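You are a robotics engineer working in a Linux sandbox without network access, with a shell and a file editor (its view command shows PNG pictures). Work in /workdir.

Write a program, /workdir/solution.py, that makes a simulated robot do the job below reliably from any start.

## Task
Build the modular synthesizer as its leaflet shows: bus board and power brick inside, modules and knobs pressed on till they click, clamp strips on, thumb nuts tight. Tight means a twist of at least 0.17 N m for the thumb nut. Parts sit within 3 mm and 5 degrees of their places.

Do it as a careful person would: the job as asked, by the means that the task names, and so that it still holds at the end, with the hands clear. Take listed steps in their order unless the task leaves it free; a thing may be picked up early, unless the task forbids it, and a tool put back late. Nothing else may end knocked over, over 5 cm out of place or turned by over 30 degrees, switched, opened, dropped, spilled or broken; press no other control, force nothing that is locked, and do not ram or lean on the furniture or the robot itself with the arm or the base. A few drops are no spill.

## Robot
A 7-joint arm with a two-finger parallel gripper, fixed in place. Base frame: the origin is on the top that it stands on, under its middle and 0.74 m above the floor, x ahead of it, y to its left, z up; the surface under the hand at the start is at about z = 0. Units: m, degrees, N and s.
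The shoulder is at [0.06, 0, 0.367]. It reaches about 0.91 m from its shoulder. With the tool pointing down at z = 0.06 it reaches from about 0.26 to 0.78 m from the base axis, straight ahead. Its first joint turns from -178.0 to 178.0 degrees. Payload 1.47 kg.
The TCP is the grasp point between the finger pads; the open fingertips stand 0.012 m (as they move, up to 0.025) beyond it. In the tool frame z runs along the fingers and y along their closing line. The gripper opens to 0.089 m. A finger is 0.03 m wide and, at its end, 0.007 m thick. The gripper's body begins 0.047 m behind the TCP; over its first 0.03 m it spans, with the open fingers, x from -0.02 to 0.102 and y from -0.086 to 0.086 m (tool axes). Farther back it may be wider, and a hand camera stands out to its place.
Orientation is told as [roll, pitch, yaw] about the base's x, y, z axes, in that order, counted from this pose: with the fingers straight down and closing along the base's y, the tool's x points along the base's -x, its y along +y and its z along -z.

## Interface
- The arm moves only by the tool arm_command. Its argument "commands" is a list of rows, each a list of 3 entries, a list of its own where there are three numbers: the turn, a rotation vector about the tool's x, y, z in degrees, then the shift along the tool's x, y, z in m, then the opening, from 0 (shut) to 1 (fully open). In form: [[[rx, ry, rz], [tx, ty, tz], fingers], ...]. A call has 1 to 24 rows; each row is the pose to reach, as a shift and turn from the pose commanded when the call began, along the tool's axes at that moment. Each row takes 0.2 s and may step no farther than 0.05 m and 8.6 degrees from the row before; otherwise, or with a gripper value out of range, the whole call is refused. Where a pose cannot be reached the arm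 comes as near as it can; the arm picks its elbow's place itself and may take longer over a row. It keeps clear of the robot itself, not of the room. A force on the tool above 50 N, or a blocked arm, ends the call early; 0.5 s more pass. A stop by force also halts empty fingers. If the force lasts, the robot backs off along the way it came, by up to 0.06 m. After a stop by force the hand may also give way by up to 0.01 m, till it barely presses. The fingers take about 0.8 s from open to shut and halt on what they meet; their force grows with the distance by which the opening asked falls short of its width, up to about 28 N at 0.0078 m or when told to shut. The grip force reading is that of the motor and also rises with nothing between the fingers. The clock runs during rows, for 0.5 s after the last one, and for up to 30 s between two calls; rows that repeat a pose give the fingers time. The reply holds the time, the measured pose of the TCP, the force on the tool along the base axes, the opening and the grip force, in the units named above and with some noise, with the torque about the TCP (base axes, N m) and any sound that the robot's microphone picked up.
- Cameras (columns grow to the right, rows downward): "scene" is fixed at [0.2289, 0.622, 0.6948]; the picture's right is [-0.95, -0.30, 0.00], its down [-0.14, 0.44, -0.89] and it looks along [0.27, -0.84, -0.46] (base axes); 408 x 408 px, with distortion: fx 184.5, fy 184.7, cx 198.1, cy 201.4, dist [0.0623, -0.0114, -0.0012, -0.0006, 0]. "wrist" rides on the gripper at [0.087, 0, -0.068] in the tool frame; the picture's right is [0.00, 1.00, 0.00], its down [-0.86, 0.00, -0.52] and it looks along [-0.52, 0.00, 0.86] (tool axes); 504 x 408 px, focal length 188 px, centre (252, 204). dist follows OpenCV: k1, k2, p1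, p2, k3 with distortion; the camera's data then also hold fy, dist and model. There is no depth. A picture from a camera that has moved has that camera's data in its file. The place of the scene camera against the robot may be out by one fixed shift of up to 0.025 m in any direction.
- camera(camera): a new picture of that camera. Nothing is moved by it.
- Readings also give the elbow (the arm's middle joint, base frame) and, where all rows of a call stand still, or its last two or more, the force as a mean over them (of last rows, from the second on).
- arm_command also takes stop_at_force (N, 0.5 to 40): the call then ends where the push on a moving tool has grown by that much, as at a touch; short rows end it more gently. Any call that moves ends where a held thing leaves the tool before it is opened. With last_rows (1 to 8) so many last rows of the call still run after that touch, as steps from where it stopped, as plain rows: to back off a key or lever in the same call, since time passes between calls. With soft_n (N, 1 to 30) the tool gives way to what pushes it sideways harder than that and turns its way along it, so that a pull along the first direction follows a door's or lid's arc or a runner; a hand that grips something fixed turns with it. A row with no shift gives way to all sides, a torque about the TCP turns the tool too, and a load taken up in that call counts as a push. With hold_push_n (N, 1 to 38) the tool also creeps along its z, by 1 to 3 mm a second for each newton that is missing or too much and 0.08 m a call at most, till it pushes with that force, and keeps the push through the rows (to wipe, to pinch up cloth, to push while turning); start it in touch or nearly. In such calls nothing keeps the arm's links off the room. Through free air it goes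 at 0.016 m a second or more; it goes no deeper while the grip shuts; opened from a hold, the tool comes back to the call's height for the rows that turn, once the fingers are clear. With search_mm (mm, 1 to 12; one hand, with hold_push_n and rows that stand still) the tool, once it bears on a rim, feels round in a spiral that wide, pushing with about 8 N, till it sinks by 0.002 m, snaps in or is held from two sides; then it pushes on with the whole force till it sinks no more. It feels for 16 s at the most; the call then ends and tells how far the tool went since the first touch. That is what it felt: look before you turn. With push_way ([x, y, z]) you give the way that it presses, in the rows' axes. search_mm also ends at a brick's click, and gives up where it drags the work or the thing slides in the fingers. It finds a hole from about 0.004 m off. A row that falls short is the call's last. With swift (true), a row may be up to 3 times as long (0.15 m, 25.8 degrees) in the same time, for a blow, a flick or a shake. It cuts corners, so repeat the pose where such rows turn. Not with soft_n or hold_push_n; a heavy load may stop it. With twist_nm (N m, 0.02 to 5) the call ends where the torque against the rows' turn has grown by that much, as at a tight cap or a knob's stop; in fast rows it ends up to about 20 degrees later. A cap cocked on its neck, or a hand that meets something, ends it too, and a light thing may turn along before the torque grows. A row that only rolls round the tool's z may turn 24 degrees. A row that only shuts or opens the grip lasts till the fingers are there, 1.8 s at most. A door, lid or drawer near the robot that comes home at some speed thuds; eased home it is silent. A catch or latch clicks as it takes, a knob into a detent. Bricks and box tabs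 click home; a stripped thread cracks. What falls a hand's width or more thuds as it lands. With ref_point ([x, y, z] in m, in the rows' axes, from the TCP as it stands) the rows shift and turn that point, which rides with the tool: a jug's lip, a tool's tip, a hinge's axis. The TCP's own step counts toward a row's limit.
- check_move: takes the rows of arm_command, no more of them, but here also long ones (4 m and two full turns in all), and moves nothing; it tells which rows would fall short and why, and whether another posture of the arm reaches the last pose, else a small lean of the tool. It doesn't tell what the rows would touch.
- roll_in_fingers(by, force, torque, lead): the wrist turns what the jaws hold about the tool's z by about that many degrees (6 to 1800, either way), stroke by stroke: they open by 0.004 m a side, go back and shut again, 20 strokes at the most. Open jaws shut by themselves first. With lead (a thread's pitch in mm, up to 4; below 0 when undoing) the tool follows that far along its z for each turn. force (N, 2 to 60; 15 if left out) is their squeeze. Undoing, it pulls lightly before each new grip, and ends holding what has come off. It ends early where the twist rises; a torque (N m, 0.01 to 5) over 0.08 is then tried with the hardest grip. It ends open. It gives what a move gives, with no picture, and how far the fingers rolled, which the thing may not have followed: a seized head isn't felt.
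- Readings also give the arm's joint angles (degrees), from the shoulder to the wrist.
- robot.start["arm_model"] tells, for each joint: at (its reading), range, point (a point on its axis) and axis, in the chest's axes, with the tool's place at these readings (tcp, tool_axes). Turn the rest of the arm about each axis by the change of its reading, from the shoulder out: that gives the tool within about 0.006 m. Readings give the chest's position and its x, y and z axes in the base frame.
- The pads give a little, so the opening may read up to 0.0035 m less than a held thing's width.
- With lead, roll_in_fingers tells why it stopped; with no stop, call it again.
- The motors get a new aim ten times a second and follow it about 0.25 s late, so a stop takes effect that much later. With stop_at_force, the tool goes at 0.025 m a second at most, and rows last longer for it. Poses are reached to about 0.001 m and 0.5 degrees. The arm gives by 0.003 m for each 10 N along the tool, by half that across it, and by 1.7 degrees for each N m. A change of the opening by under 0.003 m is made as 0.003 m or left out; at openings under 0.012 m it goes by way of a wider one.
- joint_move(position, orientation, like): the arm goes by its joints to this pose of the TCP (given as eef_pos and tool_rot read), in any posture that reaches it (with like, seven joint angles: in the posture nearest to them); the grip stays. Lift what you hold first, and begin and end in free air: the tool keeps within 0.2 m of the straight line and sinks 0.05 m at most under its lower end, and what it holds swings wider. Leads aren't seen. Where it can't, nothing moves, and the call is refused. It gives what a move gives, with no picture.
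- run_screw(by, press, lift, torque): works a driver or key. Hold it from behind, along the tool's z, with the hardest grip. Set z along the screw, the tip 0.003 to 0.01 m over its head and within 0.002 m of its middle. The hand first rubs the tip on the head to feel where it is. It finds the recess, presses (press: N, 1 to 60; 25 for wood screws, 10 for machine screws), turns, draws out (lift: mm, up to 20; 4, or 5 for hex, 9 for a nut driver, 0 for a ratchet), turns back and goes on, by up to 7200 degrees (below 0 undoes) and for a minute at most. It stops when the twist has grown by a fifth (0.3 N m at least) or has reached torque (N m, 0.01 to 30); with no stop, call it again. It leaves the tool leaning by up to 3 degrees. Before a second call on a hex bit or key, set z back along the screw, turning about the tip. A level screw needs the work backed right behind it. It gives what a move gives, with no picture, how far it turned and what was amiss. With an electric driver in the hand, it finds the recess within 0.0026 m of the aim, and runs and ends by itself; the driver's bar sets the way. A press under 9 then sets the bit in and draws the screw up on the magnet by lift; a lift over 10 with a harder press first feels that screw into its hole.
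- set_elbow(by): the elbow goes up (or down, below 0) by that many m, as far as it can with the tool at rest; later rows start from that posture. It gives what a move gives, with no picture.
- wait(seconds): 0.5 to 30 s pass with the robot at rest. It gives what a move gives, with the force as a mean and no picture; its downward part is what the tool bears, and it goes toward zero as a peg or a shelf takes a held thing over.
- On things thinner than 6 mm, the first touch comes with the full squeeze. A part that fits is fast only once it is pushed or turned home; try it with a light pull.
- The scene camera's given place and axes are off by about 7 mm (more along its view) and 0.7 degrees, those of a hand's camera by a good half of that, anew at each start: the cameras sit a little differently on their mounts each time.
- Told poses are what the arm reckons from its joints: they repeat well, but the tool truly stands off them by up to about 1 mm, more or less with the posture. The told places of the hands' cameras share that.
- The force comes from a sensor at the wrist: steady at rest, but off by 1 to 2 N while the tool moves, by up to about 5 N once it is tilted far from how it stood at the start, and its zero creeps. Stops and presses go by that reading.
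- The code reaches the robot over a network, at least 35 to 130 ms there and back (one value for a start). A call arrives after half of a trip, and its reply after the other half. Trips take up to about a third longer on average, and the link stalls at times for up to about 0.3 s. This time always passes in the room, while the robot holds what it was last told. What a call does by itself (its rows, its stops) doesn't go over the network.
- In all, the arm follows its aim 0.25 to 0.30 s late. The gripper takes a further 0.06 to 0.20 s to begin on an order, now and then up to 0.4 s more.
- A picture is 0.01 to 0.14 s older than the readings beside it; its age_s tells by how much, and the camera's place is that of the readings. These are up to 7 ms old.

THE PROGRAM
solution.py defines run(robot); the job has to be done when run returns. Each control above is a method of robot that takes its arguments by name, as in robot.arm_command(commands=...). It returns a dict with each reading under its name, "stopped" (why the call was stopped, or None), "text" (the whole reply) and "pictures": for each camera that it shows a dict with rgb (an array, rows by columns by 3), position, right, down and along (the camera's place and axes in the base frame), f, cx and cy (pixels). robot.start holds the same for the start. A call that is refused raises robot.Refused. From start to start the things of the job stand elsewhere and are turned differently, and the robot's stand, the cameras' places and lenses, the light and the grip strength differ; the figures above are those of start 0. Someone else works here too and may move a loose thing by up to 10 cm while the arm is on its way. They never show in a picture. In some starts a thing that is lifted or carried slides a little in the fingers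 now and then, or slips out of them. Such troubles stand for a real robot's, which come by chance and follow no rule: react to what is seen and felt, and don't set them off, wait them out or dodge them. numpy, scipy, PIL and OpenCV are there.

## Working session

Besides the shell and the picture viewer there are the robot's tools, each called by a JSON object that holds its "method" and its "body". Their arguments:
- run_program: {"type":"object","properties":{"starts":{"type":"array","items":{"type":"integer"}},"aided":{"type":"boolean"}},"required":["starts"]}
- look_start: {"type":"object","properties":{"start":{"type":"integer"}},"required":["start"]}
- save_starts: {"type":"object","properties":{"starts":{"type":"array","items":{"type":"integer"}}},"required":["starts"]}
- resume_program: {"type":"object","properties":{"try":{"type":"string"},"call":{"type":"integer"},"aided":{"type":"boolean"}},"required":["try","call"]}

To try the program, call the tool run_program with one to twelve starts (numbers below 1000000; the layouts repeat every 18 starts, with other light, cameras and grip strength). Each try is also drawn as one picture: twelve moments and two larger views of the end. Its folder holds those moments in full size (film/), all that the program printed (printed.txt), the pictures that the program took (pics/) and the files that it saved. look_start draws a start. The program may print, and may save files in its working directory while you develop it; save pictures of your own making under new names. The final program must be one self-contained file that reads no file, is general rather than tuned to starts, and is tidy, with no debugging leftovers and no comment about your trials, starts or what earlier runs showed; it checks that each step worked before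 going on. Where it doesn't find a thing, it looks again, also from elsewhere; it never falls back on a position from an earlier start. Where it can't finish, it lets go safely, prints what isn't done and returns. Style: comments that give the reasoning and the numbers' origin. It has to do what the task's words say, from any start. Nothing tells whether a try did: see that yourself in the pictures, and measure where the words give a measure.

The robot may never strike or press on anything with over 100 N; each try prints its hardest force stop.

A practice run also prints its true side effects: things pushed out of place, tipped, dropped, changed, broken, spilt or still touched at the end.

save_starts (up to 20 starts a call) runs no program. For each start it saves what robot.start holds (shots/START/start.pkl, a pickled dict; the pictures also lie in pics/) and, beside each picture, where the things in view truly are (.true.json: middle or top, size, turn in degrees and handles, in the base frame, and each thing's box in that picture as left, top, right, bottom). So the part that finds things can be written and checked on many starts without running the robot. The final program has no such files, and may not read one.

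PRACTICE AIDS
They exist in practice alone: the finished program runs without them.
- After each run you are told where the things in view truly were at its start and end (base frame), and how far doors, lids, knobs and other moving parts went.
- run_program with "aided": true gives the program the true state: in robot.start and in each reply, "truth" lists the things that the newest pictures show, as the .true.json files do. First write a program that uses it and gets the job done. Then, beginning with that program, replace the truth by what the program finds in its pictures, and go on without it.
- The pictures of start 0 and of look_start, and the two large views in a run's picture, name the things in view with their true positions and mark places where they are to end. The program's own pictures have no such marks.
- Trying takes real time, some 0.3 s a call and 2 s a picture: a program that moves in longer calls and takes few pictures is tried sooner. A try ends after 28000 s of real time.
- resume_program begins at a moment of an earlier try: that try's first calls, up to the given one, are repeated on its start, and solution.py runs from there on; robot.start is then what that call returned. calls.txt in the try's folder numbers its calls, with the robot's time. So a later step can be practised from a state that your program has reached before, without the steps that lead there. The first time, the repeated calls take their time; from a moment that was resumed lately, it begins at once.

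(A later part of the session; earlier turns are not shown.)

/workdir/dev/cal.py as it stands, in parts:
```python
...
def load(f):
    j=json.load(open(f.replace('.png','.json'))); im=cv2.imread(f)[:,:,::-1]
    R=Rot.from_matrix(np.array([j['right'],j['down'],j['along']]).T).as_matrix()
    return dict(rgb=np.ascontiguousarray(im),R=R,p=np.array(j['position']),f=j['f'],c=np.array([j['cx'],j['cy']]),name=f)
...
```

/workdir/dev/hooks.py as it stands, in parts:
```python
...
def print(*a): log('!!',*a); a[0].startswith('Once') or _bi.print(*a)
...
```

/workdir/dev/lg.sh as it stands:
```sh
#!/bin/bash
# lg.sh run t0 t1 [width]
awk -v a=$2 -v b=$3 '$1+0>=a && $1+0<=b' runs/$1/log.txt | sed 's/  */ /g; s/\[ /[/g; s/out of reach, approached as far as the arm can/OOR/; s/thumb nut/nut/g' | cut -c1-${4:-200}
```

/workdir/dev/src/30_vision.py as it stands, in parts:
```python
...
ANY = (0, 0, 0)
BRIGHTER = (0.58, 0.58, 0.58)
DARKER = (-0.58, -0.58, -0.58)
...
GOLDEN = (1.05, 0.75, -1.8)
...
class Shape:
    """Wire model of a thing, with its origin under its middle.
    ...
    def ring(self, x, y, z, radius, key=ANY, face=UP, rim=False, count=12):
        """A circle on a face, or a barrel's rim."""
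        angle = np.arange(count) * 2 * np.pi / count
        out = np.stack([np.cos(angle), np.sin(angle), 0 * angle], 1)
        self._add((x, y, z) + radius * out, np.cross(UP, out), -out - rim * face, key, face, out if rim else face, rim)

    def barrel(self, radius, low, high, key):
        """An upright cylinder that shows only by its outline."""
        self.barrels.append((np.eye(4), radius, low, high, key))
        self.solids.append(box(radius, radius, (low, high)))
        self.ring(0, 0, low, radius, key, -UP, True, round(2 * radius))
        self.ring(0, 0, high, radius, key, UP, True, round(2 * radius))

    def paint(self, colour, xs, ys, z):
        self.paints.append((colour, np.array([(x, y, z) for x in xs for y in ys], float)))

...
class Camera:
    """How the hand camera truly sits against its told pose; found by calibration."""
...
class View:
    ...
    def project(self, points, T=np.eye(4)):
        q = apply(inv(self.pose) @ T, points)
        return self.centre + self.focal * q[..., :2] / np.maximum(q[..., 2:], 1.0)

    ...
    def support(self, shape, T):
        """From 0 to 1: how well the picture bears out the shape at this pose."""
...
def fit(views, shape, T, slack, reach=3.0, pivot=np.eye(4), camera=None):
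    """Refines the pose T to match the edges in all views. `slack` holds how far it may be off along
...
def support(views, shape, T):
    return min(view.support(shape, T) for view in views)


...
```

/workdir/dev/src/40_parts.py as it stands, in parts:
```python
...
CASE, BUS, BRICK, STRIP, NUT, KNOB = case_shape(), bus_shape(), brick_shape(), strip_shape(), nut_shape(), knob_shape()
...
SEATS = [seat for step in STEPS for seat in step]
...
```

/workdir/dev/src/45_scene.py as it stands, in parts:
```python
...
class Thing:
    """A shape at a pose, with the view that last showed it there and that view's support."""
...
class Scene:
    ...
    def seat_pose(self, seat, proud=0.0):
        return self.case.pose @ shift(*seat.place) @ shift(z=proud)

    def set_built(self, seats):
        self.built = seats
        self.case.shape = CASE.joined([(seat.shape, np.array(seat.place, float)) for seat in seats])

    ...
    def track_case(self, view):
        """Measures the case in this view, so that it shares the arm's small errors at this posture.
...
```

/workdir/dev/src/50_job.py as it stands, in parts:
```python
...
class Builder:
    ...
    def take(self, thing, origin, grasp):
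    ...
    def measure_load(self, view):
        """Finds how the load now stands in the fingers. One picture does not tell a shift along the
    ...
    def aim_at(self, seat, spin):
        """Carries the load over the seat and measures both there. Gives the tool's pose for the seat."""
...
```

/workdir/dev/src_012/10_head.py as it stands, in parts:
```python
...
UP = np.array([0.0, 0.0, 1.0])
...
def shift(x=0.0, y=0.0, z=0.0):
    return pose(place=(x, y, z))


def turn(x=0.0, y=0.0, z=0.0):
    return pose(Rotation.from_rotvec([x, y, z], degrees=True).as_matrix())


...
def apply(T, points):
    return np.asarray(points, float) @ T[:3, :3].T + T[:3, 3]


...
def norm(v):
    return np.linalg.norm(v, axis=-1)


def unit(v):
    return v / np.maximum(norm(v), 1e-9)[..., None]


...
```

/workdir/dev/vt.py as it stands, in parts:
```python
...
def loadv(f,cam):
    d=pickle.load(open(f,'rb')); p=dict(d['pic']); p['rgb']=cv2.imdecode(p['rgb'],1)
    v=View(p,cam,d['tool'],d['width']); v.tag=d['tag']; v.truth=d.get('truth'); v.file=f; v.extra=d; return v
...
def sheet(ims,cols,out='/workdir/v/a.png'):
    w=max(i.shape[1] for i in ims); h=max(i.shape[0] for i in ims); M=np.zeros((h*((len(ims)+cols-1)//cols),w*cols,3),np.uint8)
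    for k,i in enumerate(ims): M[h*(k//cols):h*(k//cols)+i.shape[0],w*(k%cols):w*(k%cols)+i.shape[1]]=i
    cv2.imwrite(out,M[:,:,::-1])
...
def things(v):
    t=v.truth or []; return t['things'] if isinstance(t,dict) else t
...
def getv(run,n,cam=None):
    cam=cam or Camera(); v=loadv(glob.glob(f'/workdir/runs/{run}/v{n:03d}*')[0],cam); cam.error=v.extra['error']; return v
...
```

View /workdir/v/a.png

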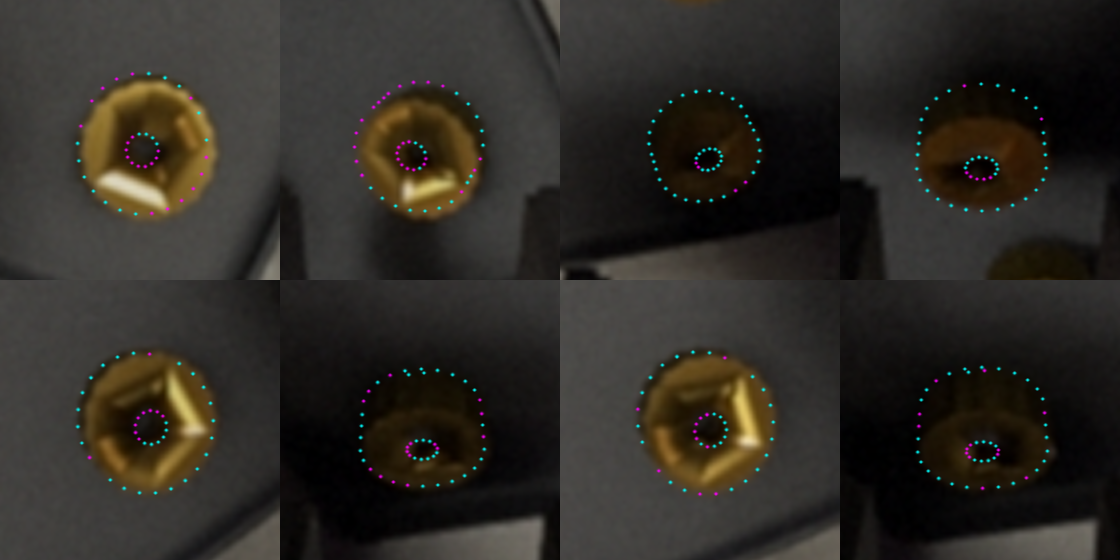

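```bash
cd /workdir; for d in runs/015_*; do echo "# $d"; grep -a -B1 'search=' $d/log.txt | grep -av '^--' | awk '/lowered/{sub(/.*off /,""); gsub(/  */," "); o=$0; next} {s=$0; t=$1; sub(/.*search=4 /,"",s); gsub(/  */," ",s); sub(/ w [0-9.]+ \[[^]]*\]/,"",s); sub(/ y-?[0-9.]+( T[0-9.]+)?\]/,"]",s); sub(/the tool went since the first touch/,"went",s); sub(/stopped in row [0-9]+: /,"",s); sub(/it sank and bears again, or is held from two sides/,"IN",s); print t,o,s}' | cut -c1-210; done
```

```text
# runs/015_start36
808.1 [ 0.01 -0.23 2.88] [120.6 58.7 83.8] F [1.0, -0.4, 0.6] went: [0.0007, -0.0012, -0.0119] | IN
# runs/015_start37
545.7 [-0.63 0.11 2.07] [123.2 -56.3 96.3] F [-1.3, -1.9, 2.1] went: [-0.0009, -0.0004, -0.0003] | IN
967.1 [ 0.44 -0.4 3.69] [-122.1 -59.9 93.5] F [0.5, -0.4, 0.5] went: [-0.0019, 0.0016, -0.0049] | IN
1269.7 [-0.47 -0.12 6.31] [0.7 -31.9 81.5] F [0.0, 0.3, 1.1] went: [-0.0009, -0.0006, 0.0002] | IN
1349.5 [ 0. -0.13 6.87] [41.7 33.2 82.4] F [-0.2, 0.6, 0.8] went: [-0.0009, -0.0003, 0.0002] | IN
1388.7 [1.19 0.1 8.44] [82.2 31.2 84.8] F [-0.4, 0.5, 3.1] went: [-0.0007, 0.0014, -0.0083] | IN
# runs/015_start42
342.0 [ 0.05 -0.19 21.62] [-20.0 -57.7 77.1] F [-0.4, 0.5, 0.9] went: [-0.0018, 0.0008, -0.0051] | IN
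386.0 [-0.21 0.15 3.18] [-122.5 60.0 89.8] F [4.0, 7.0, 7.7] went: [-0.0018, -0.0015, -0.0016]
584.0 [-0.76 0.19 2.35] [124.1 -55.2 93.3] F [2.7, -4.4, 12.4] went: [-0.0017, -0.0006, -0.0012]
769.5 [0.01 0.2 3.59] [120.6 59.8 94.0] F [-1.9, -1.3, 0.6] went: [-0.0015, -0.0016, -0.003] | IN
964.9 [-0.9 -0.91 3.19] [-124.1 -59.8 94.3] F [-0.3, -1.0, 0.5] went: [0.0002, 0.0004, -0.0039] | IN
1264.0 [ 0.24 -0.26 6.42] [-0.1 -32.2 82.7] F [-0.3, -0.7, 0.2] went: [-0.0011, -0.0005, 0.0001] | IN
1348.4 [-0.03 -0.22 6.78] [40.8 34.7 82.4] F [-0.4, -0.3, -0.3] went: [-0.0009, -0.0006, 0.0002] | IN
1390.7 [ 0.29 -0.08 7.05] [82.3 31.3 84.4] F [-0.6, -0.3, 1.0] went: [-0.0013, 0.001, 0.0003] | IN
# runs/015_start43
414.2 [ 0.29 -0.2 3.98] [-124.5 58.0 94.4] F [-0.4, 0.5, 0.6] went: [-0.0003, 0.0023, -0.0047] | IN
609.3 [-0.04 -0.1 4.48] [121.8 -57.8 94.9] F [-0.1, -0.2, 0.7] went: [-0.0003, 0.0034, -0.0043] | IN
799.9 [ 0.24 -0.26 3.76] [120.7 59.0 98.8] F [-1.9, -0.4, 1.0] went: [-0.0013, 0.0031, -0.0043] | IN
1003.2 [-0.76 -0.44 4.3 ] [-124.4 -59.2 95.7] F [-0.5, 0.5, 0.4] went: [0.0015, 0.0026, -0.0044] | IN
1247.3 [ 0.4 -0.07 5.94] [-81.2 31.0 84.9] F [0.6, -5.4, 5.8] went: [-0.0004, 0.0008, 0.0]
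1293.0 [-0.22 0. 1.62] [-41.4 33.7 82.6] F [-0.3, 0.4, 1.2] went: [-0.0011, -0.0001, 0.0001] | IN
1372.5 [-0.01 -0.14 2. ] [-0.5 34.3 82.1] F [0.3, 0.5, 1.1] went: [-0.0012, 0.0004, 0.0002] | IN
# runs/015_start45
551.4 [-0.07 -0.13 4.17] [123.5 -55.4 94.3] F [-0.2, -0.2, 2.4] went: [-0.0025, -0.0008, -0.0043] | IN
931.0 [ 0.47 -0.03 4.1 ] [-121.8 -59.3 94.5] F [-0.7, -0.1, 2.3] went: [-0.0024, 0.0013, -0.0045] | IN
1212.0 [-0.55 0.09 2.14] [-40.3 33.4 83.1] F [0.3, -0.6, 3.2] went: [-0.0013, -0.0002, 0.0002] | IN
1252.2 [-0.17 -0.67 6.33] [-0.9 -31.7 82.3] F [-0.6, -0.2, 3.4] went: [-0.0007, -0.0008, 0.0001] | IN
1304.0 [ 0.31 -0.16 5.74] [-0.1 35.7 84.4] F [-0.7, 0.0, 3.2] went: [-0.0011, -0.0003, 0.0] | IN
1349.4 [-0.24 0.03 7.23] [40.3 34.1 82.1] F [-0.8, 0.3, 2.7] went: [-0.0008, -0.0004, 0.0002] | IN
# runs/015_start47
339.9 [0.01 0.24 4.55] [-19.3 -57.1 75.5] F [6.7, 0.6, 5.8] went: [-0.0025, 0.0006, -0.0044]
554.5 [0.37 0.4 2.17] [122.7 -57.7 93.6] F [0.3, 1.4, 1.5] went: [-0.0001, -0.0001, -0.0003] | IN
734.8 [-0.32 0.3 2.75] [121.2 59.4 93.4] F [0.5, 1.0, 0.4] went: [-0.001, -0.0007, -0.0001] | IN
925.7 [-0.8 -0.87 3.18] [-123.9 -59.5 93.7] F [0.5, 0.4, 1.4] went: [0.0004, -0.0001, -0.004] | IN
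1122.7 [-0.06 0.48 7.75] [-81.4 -29.7 84.5] F [0.7, 2.3, 1.8] went: [-0.0011, -0.0021, -0.0085] | IN
1232.9 [-0.19 -0.31 5.64] [0.5 -33.1 82.6] F [1.0, 1.2, 0.6] went: [-0.0012, -0.0006, 0.0] | IN
# runs/015_start49
389.1 [-0.11 0.04 1.88] [-119.8 57.7 92.6] F [-0.1, 0.3, -0.3] went: [-0.0004, 0.0004, -0.0002] | IN
591.2 [ 0.31 -0.12 4.23] [121.3 -57.2 94.0] F [0.3, -0.6, 0.2] went: [-0.0021, 0.0007, -0.0044] | IN
790.7 [ 0.81 -0.09 4.73] [120.8 57.3 94.7] F [0.7, -0.7, 0.1] went: [-0.0014, 0.0013, -0.0049] | IN
983.2 [ 0.49 -0.88 4.44] [-120.8 -59.7 91.5] F [-0.6, -0.4, 0.0] went: [-0.0007, 0.0032, -0.0046] | IN
1176.5 [-0.03 0.76 8.66] [-81.9 -32.0 84.9] F [-1.0, -0.3, 0.8] went: [0.0005, -0.0009, -0.0084] | IN
1414.6 [ 0.27 -0.57 6.43] [80.9 30.1 83.8] F [0.0, 0.0, 0.6] went: [0.0013, 0.0014, -0.0097] | IN
# runs/015_start51
# runs/015_start52
370.9 [ 0.57 -0.3 3.33] [-119.7 59.2 93.5] F [-0.4, 0.0, 0.8] went: [-0.0021, 0.0001, 0.0001] | IN
944.4 [-0.81 -0.24 3.31] [-123.0 -58.6 93.3] F [-1.0, -0.9, 0.9] went: [0.0001, 0.0, -0.0039] | IN
1150.8 [-0.18 -0.65 6.68] [-81.4 -28.8 84.6] F [11.7, 7.9, 4.4] went: [-0.0025, -0.0018, 0.0]
1261.8 [0.77 0.33 8.05] [-0.2 -31.7 81.9] F [0.0, 1.3, 1.6] went: [-0.0019, -0.0015, -0.0086] | IN
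# runs/015_start53
350.6 [0.27 0.61 2.93] [-121.5 58.6 90.7] F [1.3, -0.1, 0.8] went: [-0.0013, -0.0002, -0.0039] | IN
903.5 [ 0.25 -0.07 3.41] [-122.4 -58.3 94.0] F [1.0, -1.4, 0.2] went: [-0.0032, 0.0002, -0.0044] | IN
```

```bash
cd /workdir; cat > /tmp/b3.py <<'E'
exec(open('/workdir/dev/vt.py').read())
import collections
R=collections.defaultdict(list); d0=pickle.load(open('shots/0/start.pkl','rb'))
SH={s.shape.name:s.shape for s in SEATS}
for run in sorted(glob.glob('runs/015_*')):
    for f in sorted(glob.glob(run+'/v*aim_at.pkl')):
        cam=Camera(); v=loadv(f,cam); cam.error=v.extra['error']; e=v.extra; name,P=e['load']; S=SH[name]
        if S not in (NUT,KNOB): continue
        B=Builder(type('R',(),dict(start=d0))); sc=B.scene; sc.camera=cam; sc.bench=e['case']; sc.case=Thing(CASE,e['case']); sc.set_built([SEATS[k] for k in e['built']])
        B.arm.tool=e['tool']; B.arm.width=e['width']; B.arm.load=Thing(S,P)
        c=[np.array(x['centre'])*1000 for x in things(v) if 'centre' in x and x['name'].endswith(name.split()[-1])]
        before=apply(e['tool']@P,S.height/2*UP); c=[p for p in c if norm(p-before)<12]
        if not c: continue
        w=B.measure_load(v); sc.track_case(w); after=apply(e['tool']@B.arm.load.pose,S.height/2*UP)
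        C=[x for x in things(v) if 'case' in x['name']][0]; CT=shift(*np.array(C['centre'][:2])*1000)@turn(z=C['yaw'])
        seat=min((s for s in SEATS if s.shape is S),key=lambda s:norm((sc.seat_pose(s)[:3,3]-after)[:2]))
        u=unit(np.r_[e['tool'][:2,0],0]); A=np.array([u,np.cross(UP,u),UP])
        R[name].append(np.r_[A@(before-c[0]),A@(after-c[0]),A@(sc.seat_pose(seat)[:3,3]-apply(CT,seat.place)),A@(e['tool'][:3,3]-c[0]),int(run[-2:])])
for k,A in R.items():
    A=np.array(A); print(k,len(A),'before/after/seat/tcp'); print(np.median(A,0)[:-1]); print(A.std(0)[:-1]); D=A[:,3:6]-A[:,6:9]; print('rel',D.mean(0),D.std(0))
    for s in np.unique(A[:,-1]): print('  ',int(s),A[A[:,-1]==s].mean(0)[:9])
E
python3 /tmp/b3.py
```

```text
thumb nut 37 before/after/seat/tcp
[-0.8   0.08  0.09 -0.84 -0.02  0.14  0.44  0.16  0.2   0.4   0.1  24.  ]
[1.39 0.39 1.32 1.31 0.42 1.07 0.87 0.73 0.53 1.78 0.41 1.68]
rel [-1.31 -0.04 -0.11] [1.59 0.73 1.21]
   36 [-1.6  -0.02 -0.56 -1.69 -0.11 -0.86  1.01  0.04  0.31]
   37 [0.36 0.67 1.02 0.3  0.45 1.04 1.3  0.31 0.54]
   42 [-0.54 -0.12 -0.25 -0.99 -0.36  0.43 -0.29  0.18  0.07]
   43 [-1.62  0.23  0.85 -1.94  0.08  0.18  0.06  0.14  0.41]
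   45 [-0.63  0.25 -0.   -0.97  0.29  0.12  0.23  0.18 -0.08]
   47 [ 0.04  0.09  0.08 -0.21 -0.09  0.88  0.49  0.02  0.51]
   49 [-1.25 -0.11 -0.3  -1.24 -0.34 -0.3   0.21 -0.98 -0.02]
   52 [-0.62  0.5  -0.05 -0.96  0.29  0.1  -0.09  0.68  0.11]
   53 [-1.45  0.07 -0.08 -1.44  0.11 -0.07 -0.6   0.04  0.39]
knob 16 before/after/seat/tcp
[-0.42  0.14  0.1  -0.54  0.22 -0.09 -0.09  0.45  0.37 -1.38  0.2  22.2 ]
[0.55 0.45 0.35 0.41 0.61 0.38 0.64 0.5  0.27 1.08 0.47 1.11]
rel [-0.45 -0.06 -0.43] [0.67 0.42 0.47]
   37 [-0.09  0.1   0.1  -0.42 -0.02  0.19  0.   -0.08  0.82]
   42 [-0.48  0.1   0.16 -0.33 -0.08  0.09 -0.41  0.33  0.2 ]
   43 [-0.83  0.29  0.1  -0.62  0.76  0.04 -0.57  0.8   0.38]
   45 [-0.89  0.14  0.25 -0.65  0.13  0.18  0.32  0.21  0.46]
   47 [-0.11 -0.29 -0.55 -0.81 -0.23 -0.36 -0.38  0.06  0.6 ]
   49 [ 0.03  0.64  0.25 -0.36  0.54  0.36 -0.51  0.25  0.23]
   52 [-0.55 -0.24  0.35 -0.58 -0.37 -0.28  0.18 -0.2   0.38]
   53 [-1.18  0.63 -0.1  -0.78  1.06 -0.17  0.43  0.87  0.42]
```

```bash
cd /workdir; cat > /tmp/b4.py <<'E'
exec(open('/workdir/dev/vt.py').read())
obs=[]
for f in sorted(glob.glob('runs/015_*/v*take.pkl')+glob.glob('runs/011_*/v*take.pkl')+glob.glob('runs/015_*/v*aim_at.pkl')):
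    cam=Camera(); v=loadv(f,cam); cam.error=v.extra['error']; e=v.extra
    tip=apply(e['tool'],(0,0,55 if v.tag=='take' else 24))
    c=[np.array(x['centre'])*1000 for x in things(v) if x['name']=='thumb nut' and x['tilt']<3] if 0 else [np.array(x['centre'])*1000 for x in things(v) if x['name']=='thumb nut' and x.get('tilt',0)<3]
    c=[p for p in c if norm(p-tip)<14]
    if c: obs.append((v,shift(*c[0])@shift(z=-7)))
def var(top=None,low=4,key=GOLDEN,r=12.1,hole=True):
    s=Shape('n',14,0); s.barrel(r,low,14.2,key); s.barrel(7,0,4,ANY)
    if hole:
        for z,face in ((14.2,UP),(0,-UP)): s.ring(0,0,z,3,DARKER,face,count=14)
    if top: s.ring(0,0,14.2,top[0],top[1],count=24)
    s.paint("brass", (-7, -4, 4, 7), (-6, 6), 10); return s
for name,S in (('base',var()),('nohole',var(hole=False)),('any11.8',var((11.8,ANY))),('br11.8',var((11.8,BRIGHTER))),('any11.2',var((11.2,ANY))),('low5',var(low=5)),('low6',var(low=6)),('low6any',var((11.8,ANY),6))):
    o=name.ljust(8)
    for tag in ('take','aim_at'):
        E=[]
        for v,T in obs:
            if v.tag!=tag: continue
            F=fit([v],S,T,(3,3,.01,.01,.01,.01),3); u=unit(np.r_[v.extra['tool'][:2,0],0]); d=(F-T)[:3,3]; E.append((d@u,d@np.cross(UP,u),v.support(S,F)))
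        E=np.array(E); o+=f' {tag} {len(E)} {E.mean(0)} {E.std(0)}'
    print(o)
E
python3 /tmp/b4.py
```

```text
base     take 52 [-0.55 -0.1   0.81] [0.66 0.55 0.06] aim_at 36 [-0.86 -0.09  0.79] [0.69 0.47 0.07]
nohole   take 52 [-0.5  -0.1   0.87] [0.65 0.53 0.05] aim_at 36 [-0.73 -0.08  0.83] [0.7  0.45 0.08]
any11.8  take 52 [-0.52 -0.17  0.79] [0.63 0.54 0.07] aim_at 36 [-0.86 -0.09  0.8 ] [0.67 0.48 0.07]
br11.8   take 52 [-0.51 -0.19  0.69] [0.66 0.56 0.07] aim_at 36 [-0.92 -0.13  0.63] [0.72 0.49 0.07]
any11.2  take 52 [-0.53 -0.13  0.7 ] [0.64 0.52 0.06] aim_at 36 [-0.87 -0.18  0.68] [0.67 0.54 0.05]
low5     take 52 [-0.22 -0.12  0.8 ] [0.68 0.55 0.06] aim_at 36 [-0.56 -0.09  0.77] [0.71 0.51 0.07]
low6     take 52 [ 0.05 -0.14  0.77] [0.78 0.58 0.08] aim_at 36 [-0.33 -0.08  0.69] [0.78 0.51 0.05]
low6any  take 52 [-0.11 -0.18  0.75] [0.68 0.57 0.07] aim_at 36 [-0.53 -0.09  0.73] [0.69 0.51 0.05]
```

```bash
cd /workdir; dev/lg.sh 015_start51 184 275 170 | grep -av ' arm_\| join' | head -16; cat > /tmp/a.py <<'E'
exec(open('/workdir/dev/vt.py').read())
ims=[]
for run,ns in (('015_start51',(32,33,34)),('012_start8',(37,38,39))):
  for n in ns:
    v=getv(run,n); tr=[x for x in things(v) if x['name'].startswith('yellow')]
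    if not tr: continue
    print(n,v.tag,tr[0]['centre'],tr[0]['yaw'],tr[0].get('tilt')); c=v.project(np.array(tr[0]['centre'])*1000)
    ims.append(cv2.resize(cv2.getRectSubPix((255*(v.image/255)**.75).astype(np.uint8),(200,160),tuple(map(float,c))),None,fx=2.2,fy=2.2,interpolation=cv2.INTER_CUBIC))
sheet(ims,3)
E
python3 /tmp/a.py
```

```text
 187.9 !! Once more: the yellow module slipped out of the fingers.
 191.7 #97 v29 locate yellow envelope module tilt 35 [-156.6 9.4 27.5 y-0.0]
 191.7 confirm yel False [0.0] [-118.3 1.2 49.5 y-1.5] moved [0. 0.]
 191.7 note yel0.83[-156.9 9.3 0.6 y179.9 T4.9]
 194.4 #99 v30 locate yellow envelope module tilt 35 [-156.6 9.4 27.5 y-0.0]
 194.4 confirm yel False 29 [0.83, 0.26] [-156.9 9.3 0.6 y179.9 T4.9] moved [0. 0.]
 194.4 note yel0.46[-134.3 -88.4 47.1 y94.1]
 199.3 #101 v31 locate yellow envelope module tilt 35 [-156.6 9.4 27.5 y-0.0]
 199.3 confirm yel False 30 [0.46, 0.0] [-134.3 -88.4 47.1 y94.1] moved [0. 0.]
 199.3 note yel0.58[-158.7 8.3 -3.3 y-179.8]
 204.3 #103 v32 locate yellow envelope module tilt 35 [-156.6 9.4 27.5 y-0.0]
 204.3 confirm yel False 31 [0.58, 0.19] [-158.7 8.3 -3.3 y-179.8] moved [0. 0.]
 204.3 note yel0.47[-108.6 -86.3 45.8 y-82.6 T3.1]
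 209.7 #105 v33 locate yellow envelope module tilt 35 [-156.6 9.4 27.5 y-0.0]
 209.7 confirm yel False 32 [0.47, 0.0] [-108.6 -86.3 45.8 y-82.6 T3.1] moved [0. 0.]
 209.7 note
32 locate [0.578, -0.28, 0.028] 135.0 35
33 locate [0.578, -0.28, 0.028] 135.0 35
34 survey [0.578, -0.28, 0.028] 135.0 35
37 locate [0.223, -0.623, 0.024] 101.0 79
38 survey [0.223, -0.623, 0.024] 101.0 79
39 survey [0.223, -0.623, 0.024] 101.0 79
```

View /workdir/v/a.png

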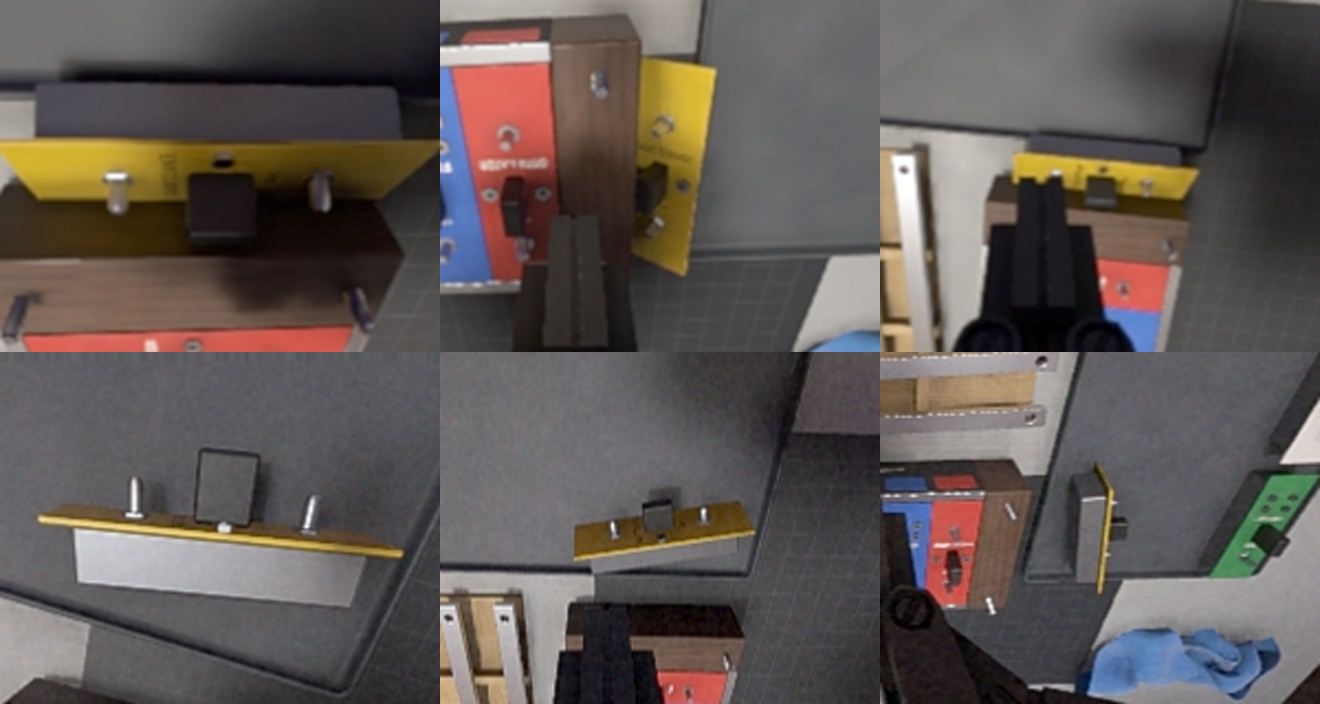

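```bash
cd /workdir && wc -l dev/src/*.py && cat dev/src/10_head.py dev/src/20_arm.py
```

```text
  122 dev/src/10_head.py
  226 dev/src/20_arm.py
  412 dev/src/30_vision.py
  178 dev/src/40_parts.py
  312 dev/src/45_scene.py
  392 dev/src/50_job.py
 1642 total
"""Builds the modular synthesizer in the order of its leaflet.

All finding is done with the hand camera: wire models of the things are matched to the edges in
its pictures. Each part is looked at from two sides, taken, looked at again in the hand together
with the case, lowered till it touches, and checked by its height and by one more picture."""
from collections import namedtuple
from contextlib import suppress
from copy import copy
from itertools import islice, product

import cv2
import numpy as np
from scipy.optimize import least_squares
from scipy.spatial.transform import Rotation

MM = 1e-3
UP = np.array([0.0, 0.0, 1.0])


class Trouble(Exception):
    """A step did not work out; the caller may look again and repeat it."""


# ----------------------------------------------------------------------------------------------
# Poses are 4 x 4 matrices, blocks are pairs of corners. Lengths are in mm, angles in degrees.
# ----------------------------------------------------------------------------------------------

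def pose(axes=np.eye(3), place=(0, 0, 0)):
    T = np.eye(4)
    T[:3, :3], T[:3, 3] = axes, place
    return T


def shift(x=0.0, y=0.0, z=0.0):
    return pose(place=(x, y, z))


def turn(x=0.0, y=0.0, z=0.0):
    return pose(Rotation.from_rotvec([x, y, z], degrees=True).as_matrix())


def nudge(change):
    return shift(*change[:3]) @ turn(*change[3:])


def inv(T):
    return pose(T[:3, :3].T, -T[:3, :3].T @ T[:3, 3])


def apply(T, points):
    return np.asarray(points, float) @ T[:3, :3].T + T[:3, 3]


def turn_of(T):
    return Rotation.from_matrix(T[:3, :3]).as_rotvec(degrees=True)


def yaw_of(T):
    return np.degrees(np.arctan2(T[1, 0], T[0, 0]))


def tilt_of(T):
    return np.degrees(np.arccos(np.clip(T[2, 2], -1, 1)))


def wrap(angle):
    return (angle + 180) % 360 - 180


def norm(v):
    return np.linalg.norm(v, axis=-1)


def unit(v):
    return v / np.maximum(norm(v), 1e-9)[..., None]


def gap(A, B):
    """Distance and angle between two poses."""
    return norm(A[:3, 3] - B[:3, 3]), norm(turn_of(inv(A) @ B))


def at_height(T, z):
    return shift(z=z - T[2, 3]) @ T


def levelled(T):
    return shift(*T[:3, 3]) @ turn(z=yaw_of(T))


def grounded(T):
    return at_height(levelled(T), 0)


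def box(x, y, z):
    """A block as its least and greatest corner. A single number stands for plus and minus that."""
    return np.array([(-v, v) if np.isscalar(v) else sorted(v) for v in (x, y, z)], float).T


def lowest(T, blocks):
    return T[2, 3] + (blocks * T[2, :3]).min(1).sum(1).min()


def blocked(eye, points, blocks):
    """Which points lie behind one of the blocks, seen from the eye."""
    if not len(blocks):
        return np.zeros(len(points), bool)
    ray = (points - eye)[:, None, None, :]
    t = (np.asarray(blocks) - eye) / np.where(np.abs(ray) < 1e-9, 1e-9, ray)
    enter, leave = t.min(2).max(2), t.max(2).min(2)
    return ((enter < leave) & (enter < 1) & (leave > 0)).any(1)


def clearance(A, blocks_a, B, blocks_b):
    """The room between two sets of blocks, by separating axes; below zero where they overlap."""
    T = inv(A) @ B
    R = T[:3, :3]
    axes = np.r_[np.eye(3), R.T, np.cross(np.eye(3)[:, None], R.T[None]).reshape(9, 3)]
    axes = unit(axes[norm(axes) > 0.01])
    between = apply(T, blocks_b.mean(1))[None] - blocks_a.mean(1)[:, None]
    reach = (np.ptp(blocks_a, axis=1) @ np.abs(axes).T)[:, None] + np.ptp(blocks_b, axis=1) @ np.abs(axes @ R).T
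    return (np.abs(between @ axes.T) - reach / 2).max(2).min()


# ----------------------------------------------------------------------------------------------
# The arm
# ----------------------------------------------------------------------------------------------

DOWN = turn(y=180)          # the tool's axes at roll = pitch = yaw = 0
FULL_OPENING = 89.0
FINGER_HALF_WIDTH = 15.0
TRAVEL_HEIGHT = 88.0        # the highest thing on the way is a nut just set on its stud, 77 mm
STAND = np.array([box((-150, 132), 146, (0, 102)), box((-10, 130), 70, (0, 450))])      # and the column on it


def tip_reach(width):
    """How far the fingertips stand beyond the TCP: they swing on 55 mm links, from 12 mm
    when open to 25 mm when nearly shut."""
    return np.sqrt(55.0 ** 2 - (width / 2 - 9.0) ** 2) - 30.0


def hand(heading, lean=0.0):
    """The tool pointing down with its camera on the side `heading`, leaning about the jaws'
    closing line so that the fingers point `lean` degrees toward the camera's side."""
    return turn(z=heading + 180) @ DOWN @ turn(y=lean)


def gripper_blocks(width):
    """The gripper's bulk in the tool frame. A finger is 7 mm thick at its end and gains 0.3 mm for
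    each mm up to its knuckle. The last block is the camera with its bracket."""
    tip, half = tip_reach(width), width / 2
    blocks = [box(39, 60, (-260, -47))]
    for side in (-1, 1):
        for start, end, thickness in ((0, 7, 9), (7, 16, 11.5), (16, 36, 17), (36, 50, 26), (50, 85, 42)):
            blocks.append(box(FINGER_HALF_WIDTH, (side * half, side * (half + thickness)), (tip - end, tip - start)))
    return np.array(blocks + [box((39, 102), 45, (-100, -47))])


class Kinematics:
    """The chain of joints told in robot.start, to judge reach and to pick postures."""

    def __init__(self, start):
        model = start["arm_model"]
        chest = pose(np.array(start["chest axes"]).T, np.array(start["chest position"]) / MM)
        self.zero = np.radians(model["at"])
        self.limits = np.radians(model["range"])
        self.points = apply(chest, np.array(model["point"]) / MM)
        self.axes = unit(np.array(model["axis"]) @ chest[:3, :3].T)
        axes = Rotation.from_matrix(np.array(model["tool_axes"]).T).as_matrix()
        self.tool = chest @ pose(axes, np.array(model["tcp"]) / MM)

    def polar(self, T):
        """Distance and bearing of a pose from the first joint's axis."""
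        x, y = T[:2, 3] - self.points[0, :2]
        return np.hypot(x, y), np.degrees(np.arctan2(y, x))

    def roll(self, T):
        """About the last joint's angle at T; it is zero with the camera on the outer side."""
        return wrap(self.polar(T)[1] - yaw_of(T))

    def forward(self, q):
        T, points, axes = np.eye(4), [], []
        turns = Rotation.from_rotvec(self.axes * (q - self.zero)[:, None]).as_matrix()
        for R, point, axis in zip(turns, self.points, self.axes):
            points.append(apply(T, point))
            axes.append(T[:3, :3] @ axis)
            T = T @ pose(R, point - R @ point)
        return T @ self.tool, np.array(points), np.array(axes)

    def posture(self, T):
        """Joint angles for T with the elbow up. None where a joint would be near its end, or the
        wrist, which is some 80 mm thick, below the travel height."""
        low, high = self.limits[:, 0] + np.radians(6), self.limits[:, 1] - np.radians(6)
        low[3] = np.radians(14)     # straighter than this the elbow gains under 5 mm and locks up
        q = np.radians([self.polar(T)[1], 15, 0, 110, 0, 55, self.roll(T)])
        mobility = np.array([1, 1, 0.3, 1, 1, 1, 1])    # joint 3 would swing the elbow sideways
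        lever = 300.0                                    # mm per radian, to weigh turns with shifts
        for _ in range(30):
            tool, points, axes = self.forward(q)
            error = np.r_[T[:3, 3] - tool[:3, 3], lever * np.radians(turn_of(T @ inv(tool)))]
            if norm(error) < 0.3:
                return np.degrees(q) if points[5, 2] > TRAVEL_HEIGHT + 40 else None
            J = np.r_[np.cross(axes, tool[:3, 3] - points).T, lever * axes.T] * mobility
            step = mobility * (J.T @ np.linalg.solve(J @ J.T + 25 * np.eye(6), error))
            q = np.clip(q + step * min(1, 0.3 / np.abs(step).max()), low, high)
        return None

    def reaches(self, T):
        """The arm refuses poses in which its gripper, reckoned some 145 mm wide, meets its stand."""
        return clearance(T, gripper_blocks(62), np.eye(4), STAND) > 0 and self.posture(T) is not None

    def raised(self, T, by):
        """T higher up, and moved toward the middle of the arm's reach as far as that takes."""
        distance, bearing = self.polar(T)
        way = turn(z=bearing)[:2, 0] * np.sign(450 - distance)
        options = [shift(*aside * way, by) @ T for aside in range(0, 90, 10)]
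        return next(filter(self.reaches, options), options[0])


class Arm:
    """Moves the tool to poses in the base frame and keeps the newest readings."""

    def __init__(self, robot):
        self.robot = robot
        self.kin = Kinematics(robot.start)
        self.opening = FULL_OPENING
        self.load = None        # what is held: a Thing whose pose is in the tool frame
        self.clicks = 0
        self.short = False      # whether the last rows fell short for want of reach
        self._read(robot.start)

    def _read(self, reply):
        axes = Rotation.from_euler("xyz", reply["tool_rot"], degrees=True).as_matrix()
        self.tool = pose(axes, np.array(reply["eef_pos"]) / MM) @ DOWN
        self.aim = self.tool
        self.width = reply["width"] / MM
        self.force = np.array(reply["ft_force"])
        self.joints = np.array(reply["joint angles"])
        self.stopped = bool(reply["stopped"])
        self.clicks += any(word in str(reply.get("heard")) for word in ("snap", "click"))

    def call(self, control, **arguments):
        try:
            reply = getattr(self.robot, control)(**arguments)
        except self.robot.Refused as refusal:
            raise Trouble(f"{control} was refused: {refusal}") from None
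        self._read(reply)
        return reply

    def send(self, poses, **options):
        """Rows count from the pose last commanded. That is not told and the readings scatter
        round it by some 0.3 mm, so it is carried along here and only eased toward them."""
        steps = [inv(self.aim) @ T for T in poses]
        rows = [[turn_of(step).round(4).tolist(), (step[:3, 3] * MM).round(6).tolist(),
                 float(min(self.opening / FULL_OPENING, 1))] for step in steps]
        self.call("arm_command", commands=rows, **options)
        distance, angle = gap(self.tool, poses[-1])
        arrived = distance < 2.5 and angle < 1.5 and not self.stopped
        self.short = not (arrived or self.stopped or "hold_push_n" in options)
        if arrived and "hold_push_n" not in options:
            error = inv(poses[-1]) @ self.tool
            self.aim = poses[-1] @ nudge(0.25 * np.r_[error[:3, 3], turn_of(error)])
        return arrived

    def through(self, goals, steps=48.0, **options):
        """Straight lines through the goals, in rows of these lengths. True if it got to the end."""
        poses = [self.aim]
        for goal, step in zip(goals, np.broadcast_to(steps, len(goals))):
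            start = poses[-1]
            way = inv(start) @ goal
            count = int(max(norm(way[:3, 3]) / step, norm(turn_of(way)) / 8.0)) + 1
            poses += [start @ nudge(np.r_[way[:3, 3], turn_of(way)] * (k + 1) / count) for k in range(count)]
        return all(self.send(poses[k:k + 24], **options) for k in range(1, len(poses), 24))

    def grip(self, opening):
        self.opening = opening
        self.send([self.aim] * 2)

    def lower(self, goal, feel, beyond):
        """Comes straight down on the goal and up to `beyond` past it. True if it touched. Over the
        last `feel` mm it goes at 10 mm/s, so that the stop's lag of 0.25 s adds under 10 N."""
        feel = min(feel, max(self.aim[2, 3] - goal[2, 3], 0))
        self.through([at_height(goal, self.aim[2, 3]), shift(z=feel) @ goal, shift(z=-beyond) @ goal],
                     (48, 48, 2), stop_at_force=4)
        return self.stopped

    def headroom(self, T):
        """How high over the table the hand and its load are at the pose T."""
        low = lowest(T, gripper_blocks(self.opening))
        return min(low, lowest(T @ self.load.pose, self.load.shape.bulk)) if self.load else low

    def overhead(self, T, height=TRAVEL_HEIGHT):
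        """T raised, if need be, till the hand and its load are this high over the table."""
        missing = height - self.headroom(T)
        return self.kin.raised(T, missing) if missing > 1 else T

    def glide(self, goal, lowered=None):
        """Up, across and down to the goal. The way across follows a blend of the two postures,
        so the wrist turns the way round that it can go. True if it got there. `lowered` may
        bring poses of the way, the goal too, down from the travel height."""
        start, end = self.overhead(self.aim), self.overhead(goal)
        first, last = self.kin.posture(start), self.kin.posture(end)
        if last is None:
            raise Trouble("a pose is out of reach")
        first = self.joints if first is None else first
        pace = 0.6 if lowered else 1.0
        count = int(max(gap(start, end)[0] / 38, np.abs(last - first).max() / 15) / pace) + 1
        way = [start]
        for s in np.arange(1, count) / count:
            T = self.kin.forward(np.radians(first + s * (last - first)))[0]
            way.append(at_height(T, start[2, 3] + s * (end[2, 3] - start[2, 3])))
        way = lowered(way + [end]) if lowered else way + [end, goal]
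        lift = way[:1] * 2 if gap(way[0], self.aim)[0] > 1 else []      # twice, as the arm cuts corners
        return self.through(lift + way[1:] + way[-1:])

    def swing(self, goal):
        """Goes by the joints into the elbow-up posture at the goal, high above the table."""
        posture = self.kin.posture(goal)
        if posture is None:
            raise Trouble("a pose is out of reach")
        angles = Rotation.from_matrix((goal @ DOWN)[:3, :3]).as_euler("xyz", degrees=True)
        self.call("joint_move", position=(goal[:3, 3] * MM).tolist(), orientation=angles.tolist(),
                  like=posture.tolist())

    def hop(self, goal):
        """Swings over the goal. On such a way the tool may sink by 50 mm, and a long load dips."""
        height = TRAVEL_HEIGHT + 50 + (self.load.shape.radius / 3 if self.load else 0)
        self.through([self.overhead(self.aim, height)])
        if not self.stopped and self.headroom(self.tool) > height - 25:
            with suppress(Trouble):
                self.swing(self.overhead(goal, height))

    def travel(self, goal, lowered=None):
        """Goes to the goal over all things on the bench. True if it got there. Left to itself the
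        elbow drifts sideways, down toward the bench or into a joint's end; a hop sets that right.
        A load is taken on one only if the arm has fallen short."""
        upright = self.kin.posture(self.aim)
        drifted = upright is None or np.abs(upright - self.joints)[[0, 2, 4]].max() > 40
        first = drifted and (self.short or not self.load and gap(self.aim, goal)[0] > 100)
        self.stopped = False
        for by_joints in (first, True):
            if by_joints:
                self.hop(goal)
            if not self.stopped and self.glide(goal, lowered):
                return True
            if self.stopped:
                break
        return False
```

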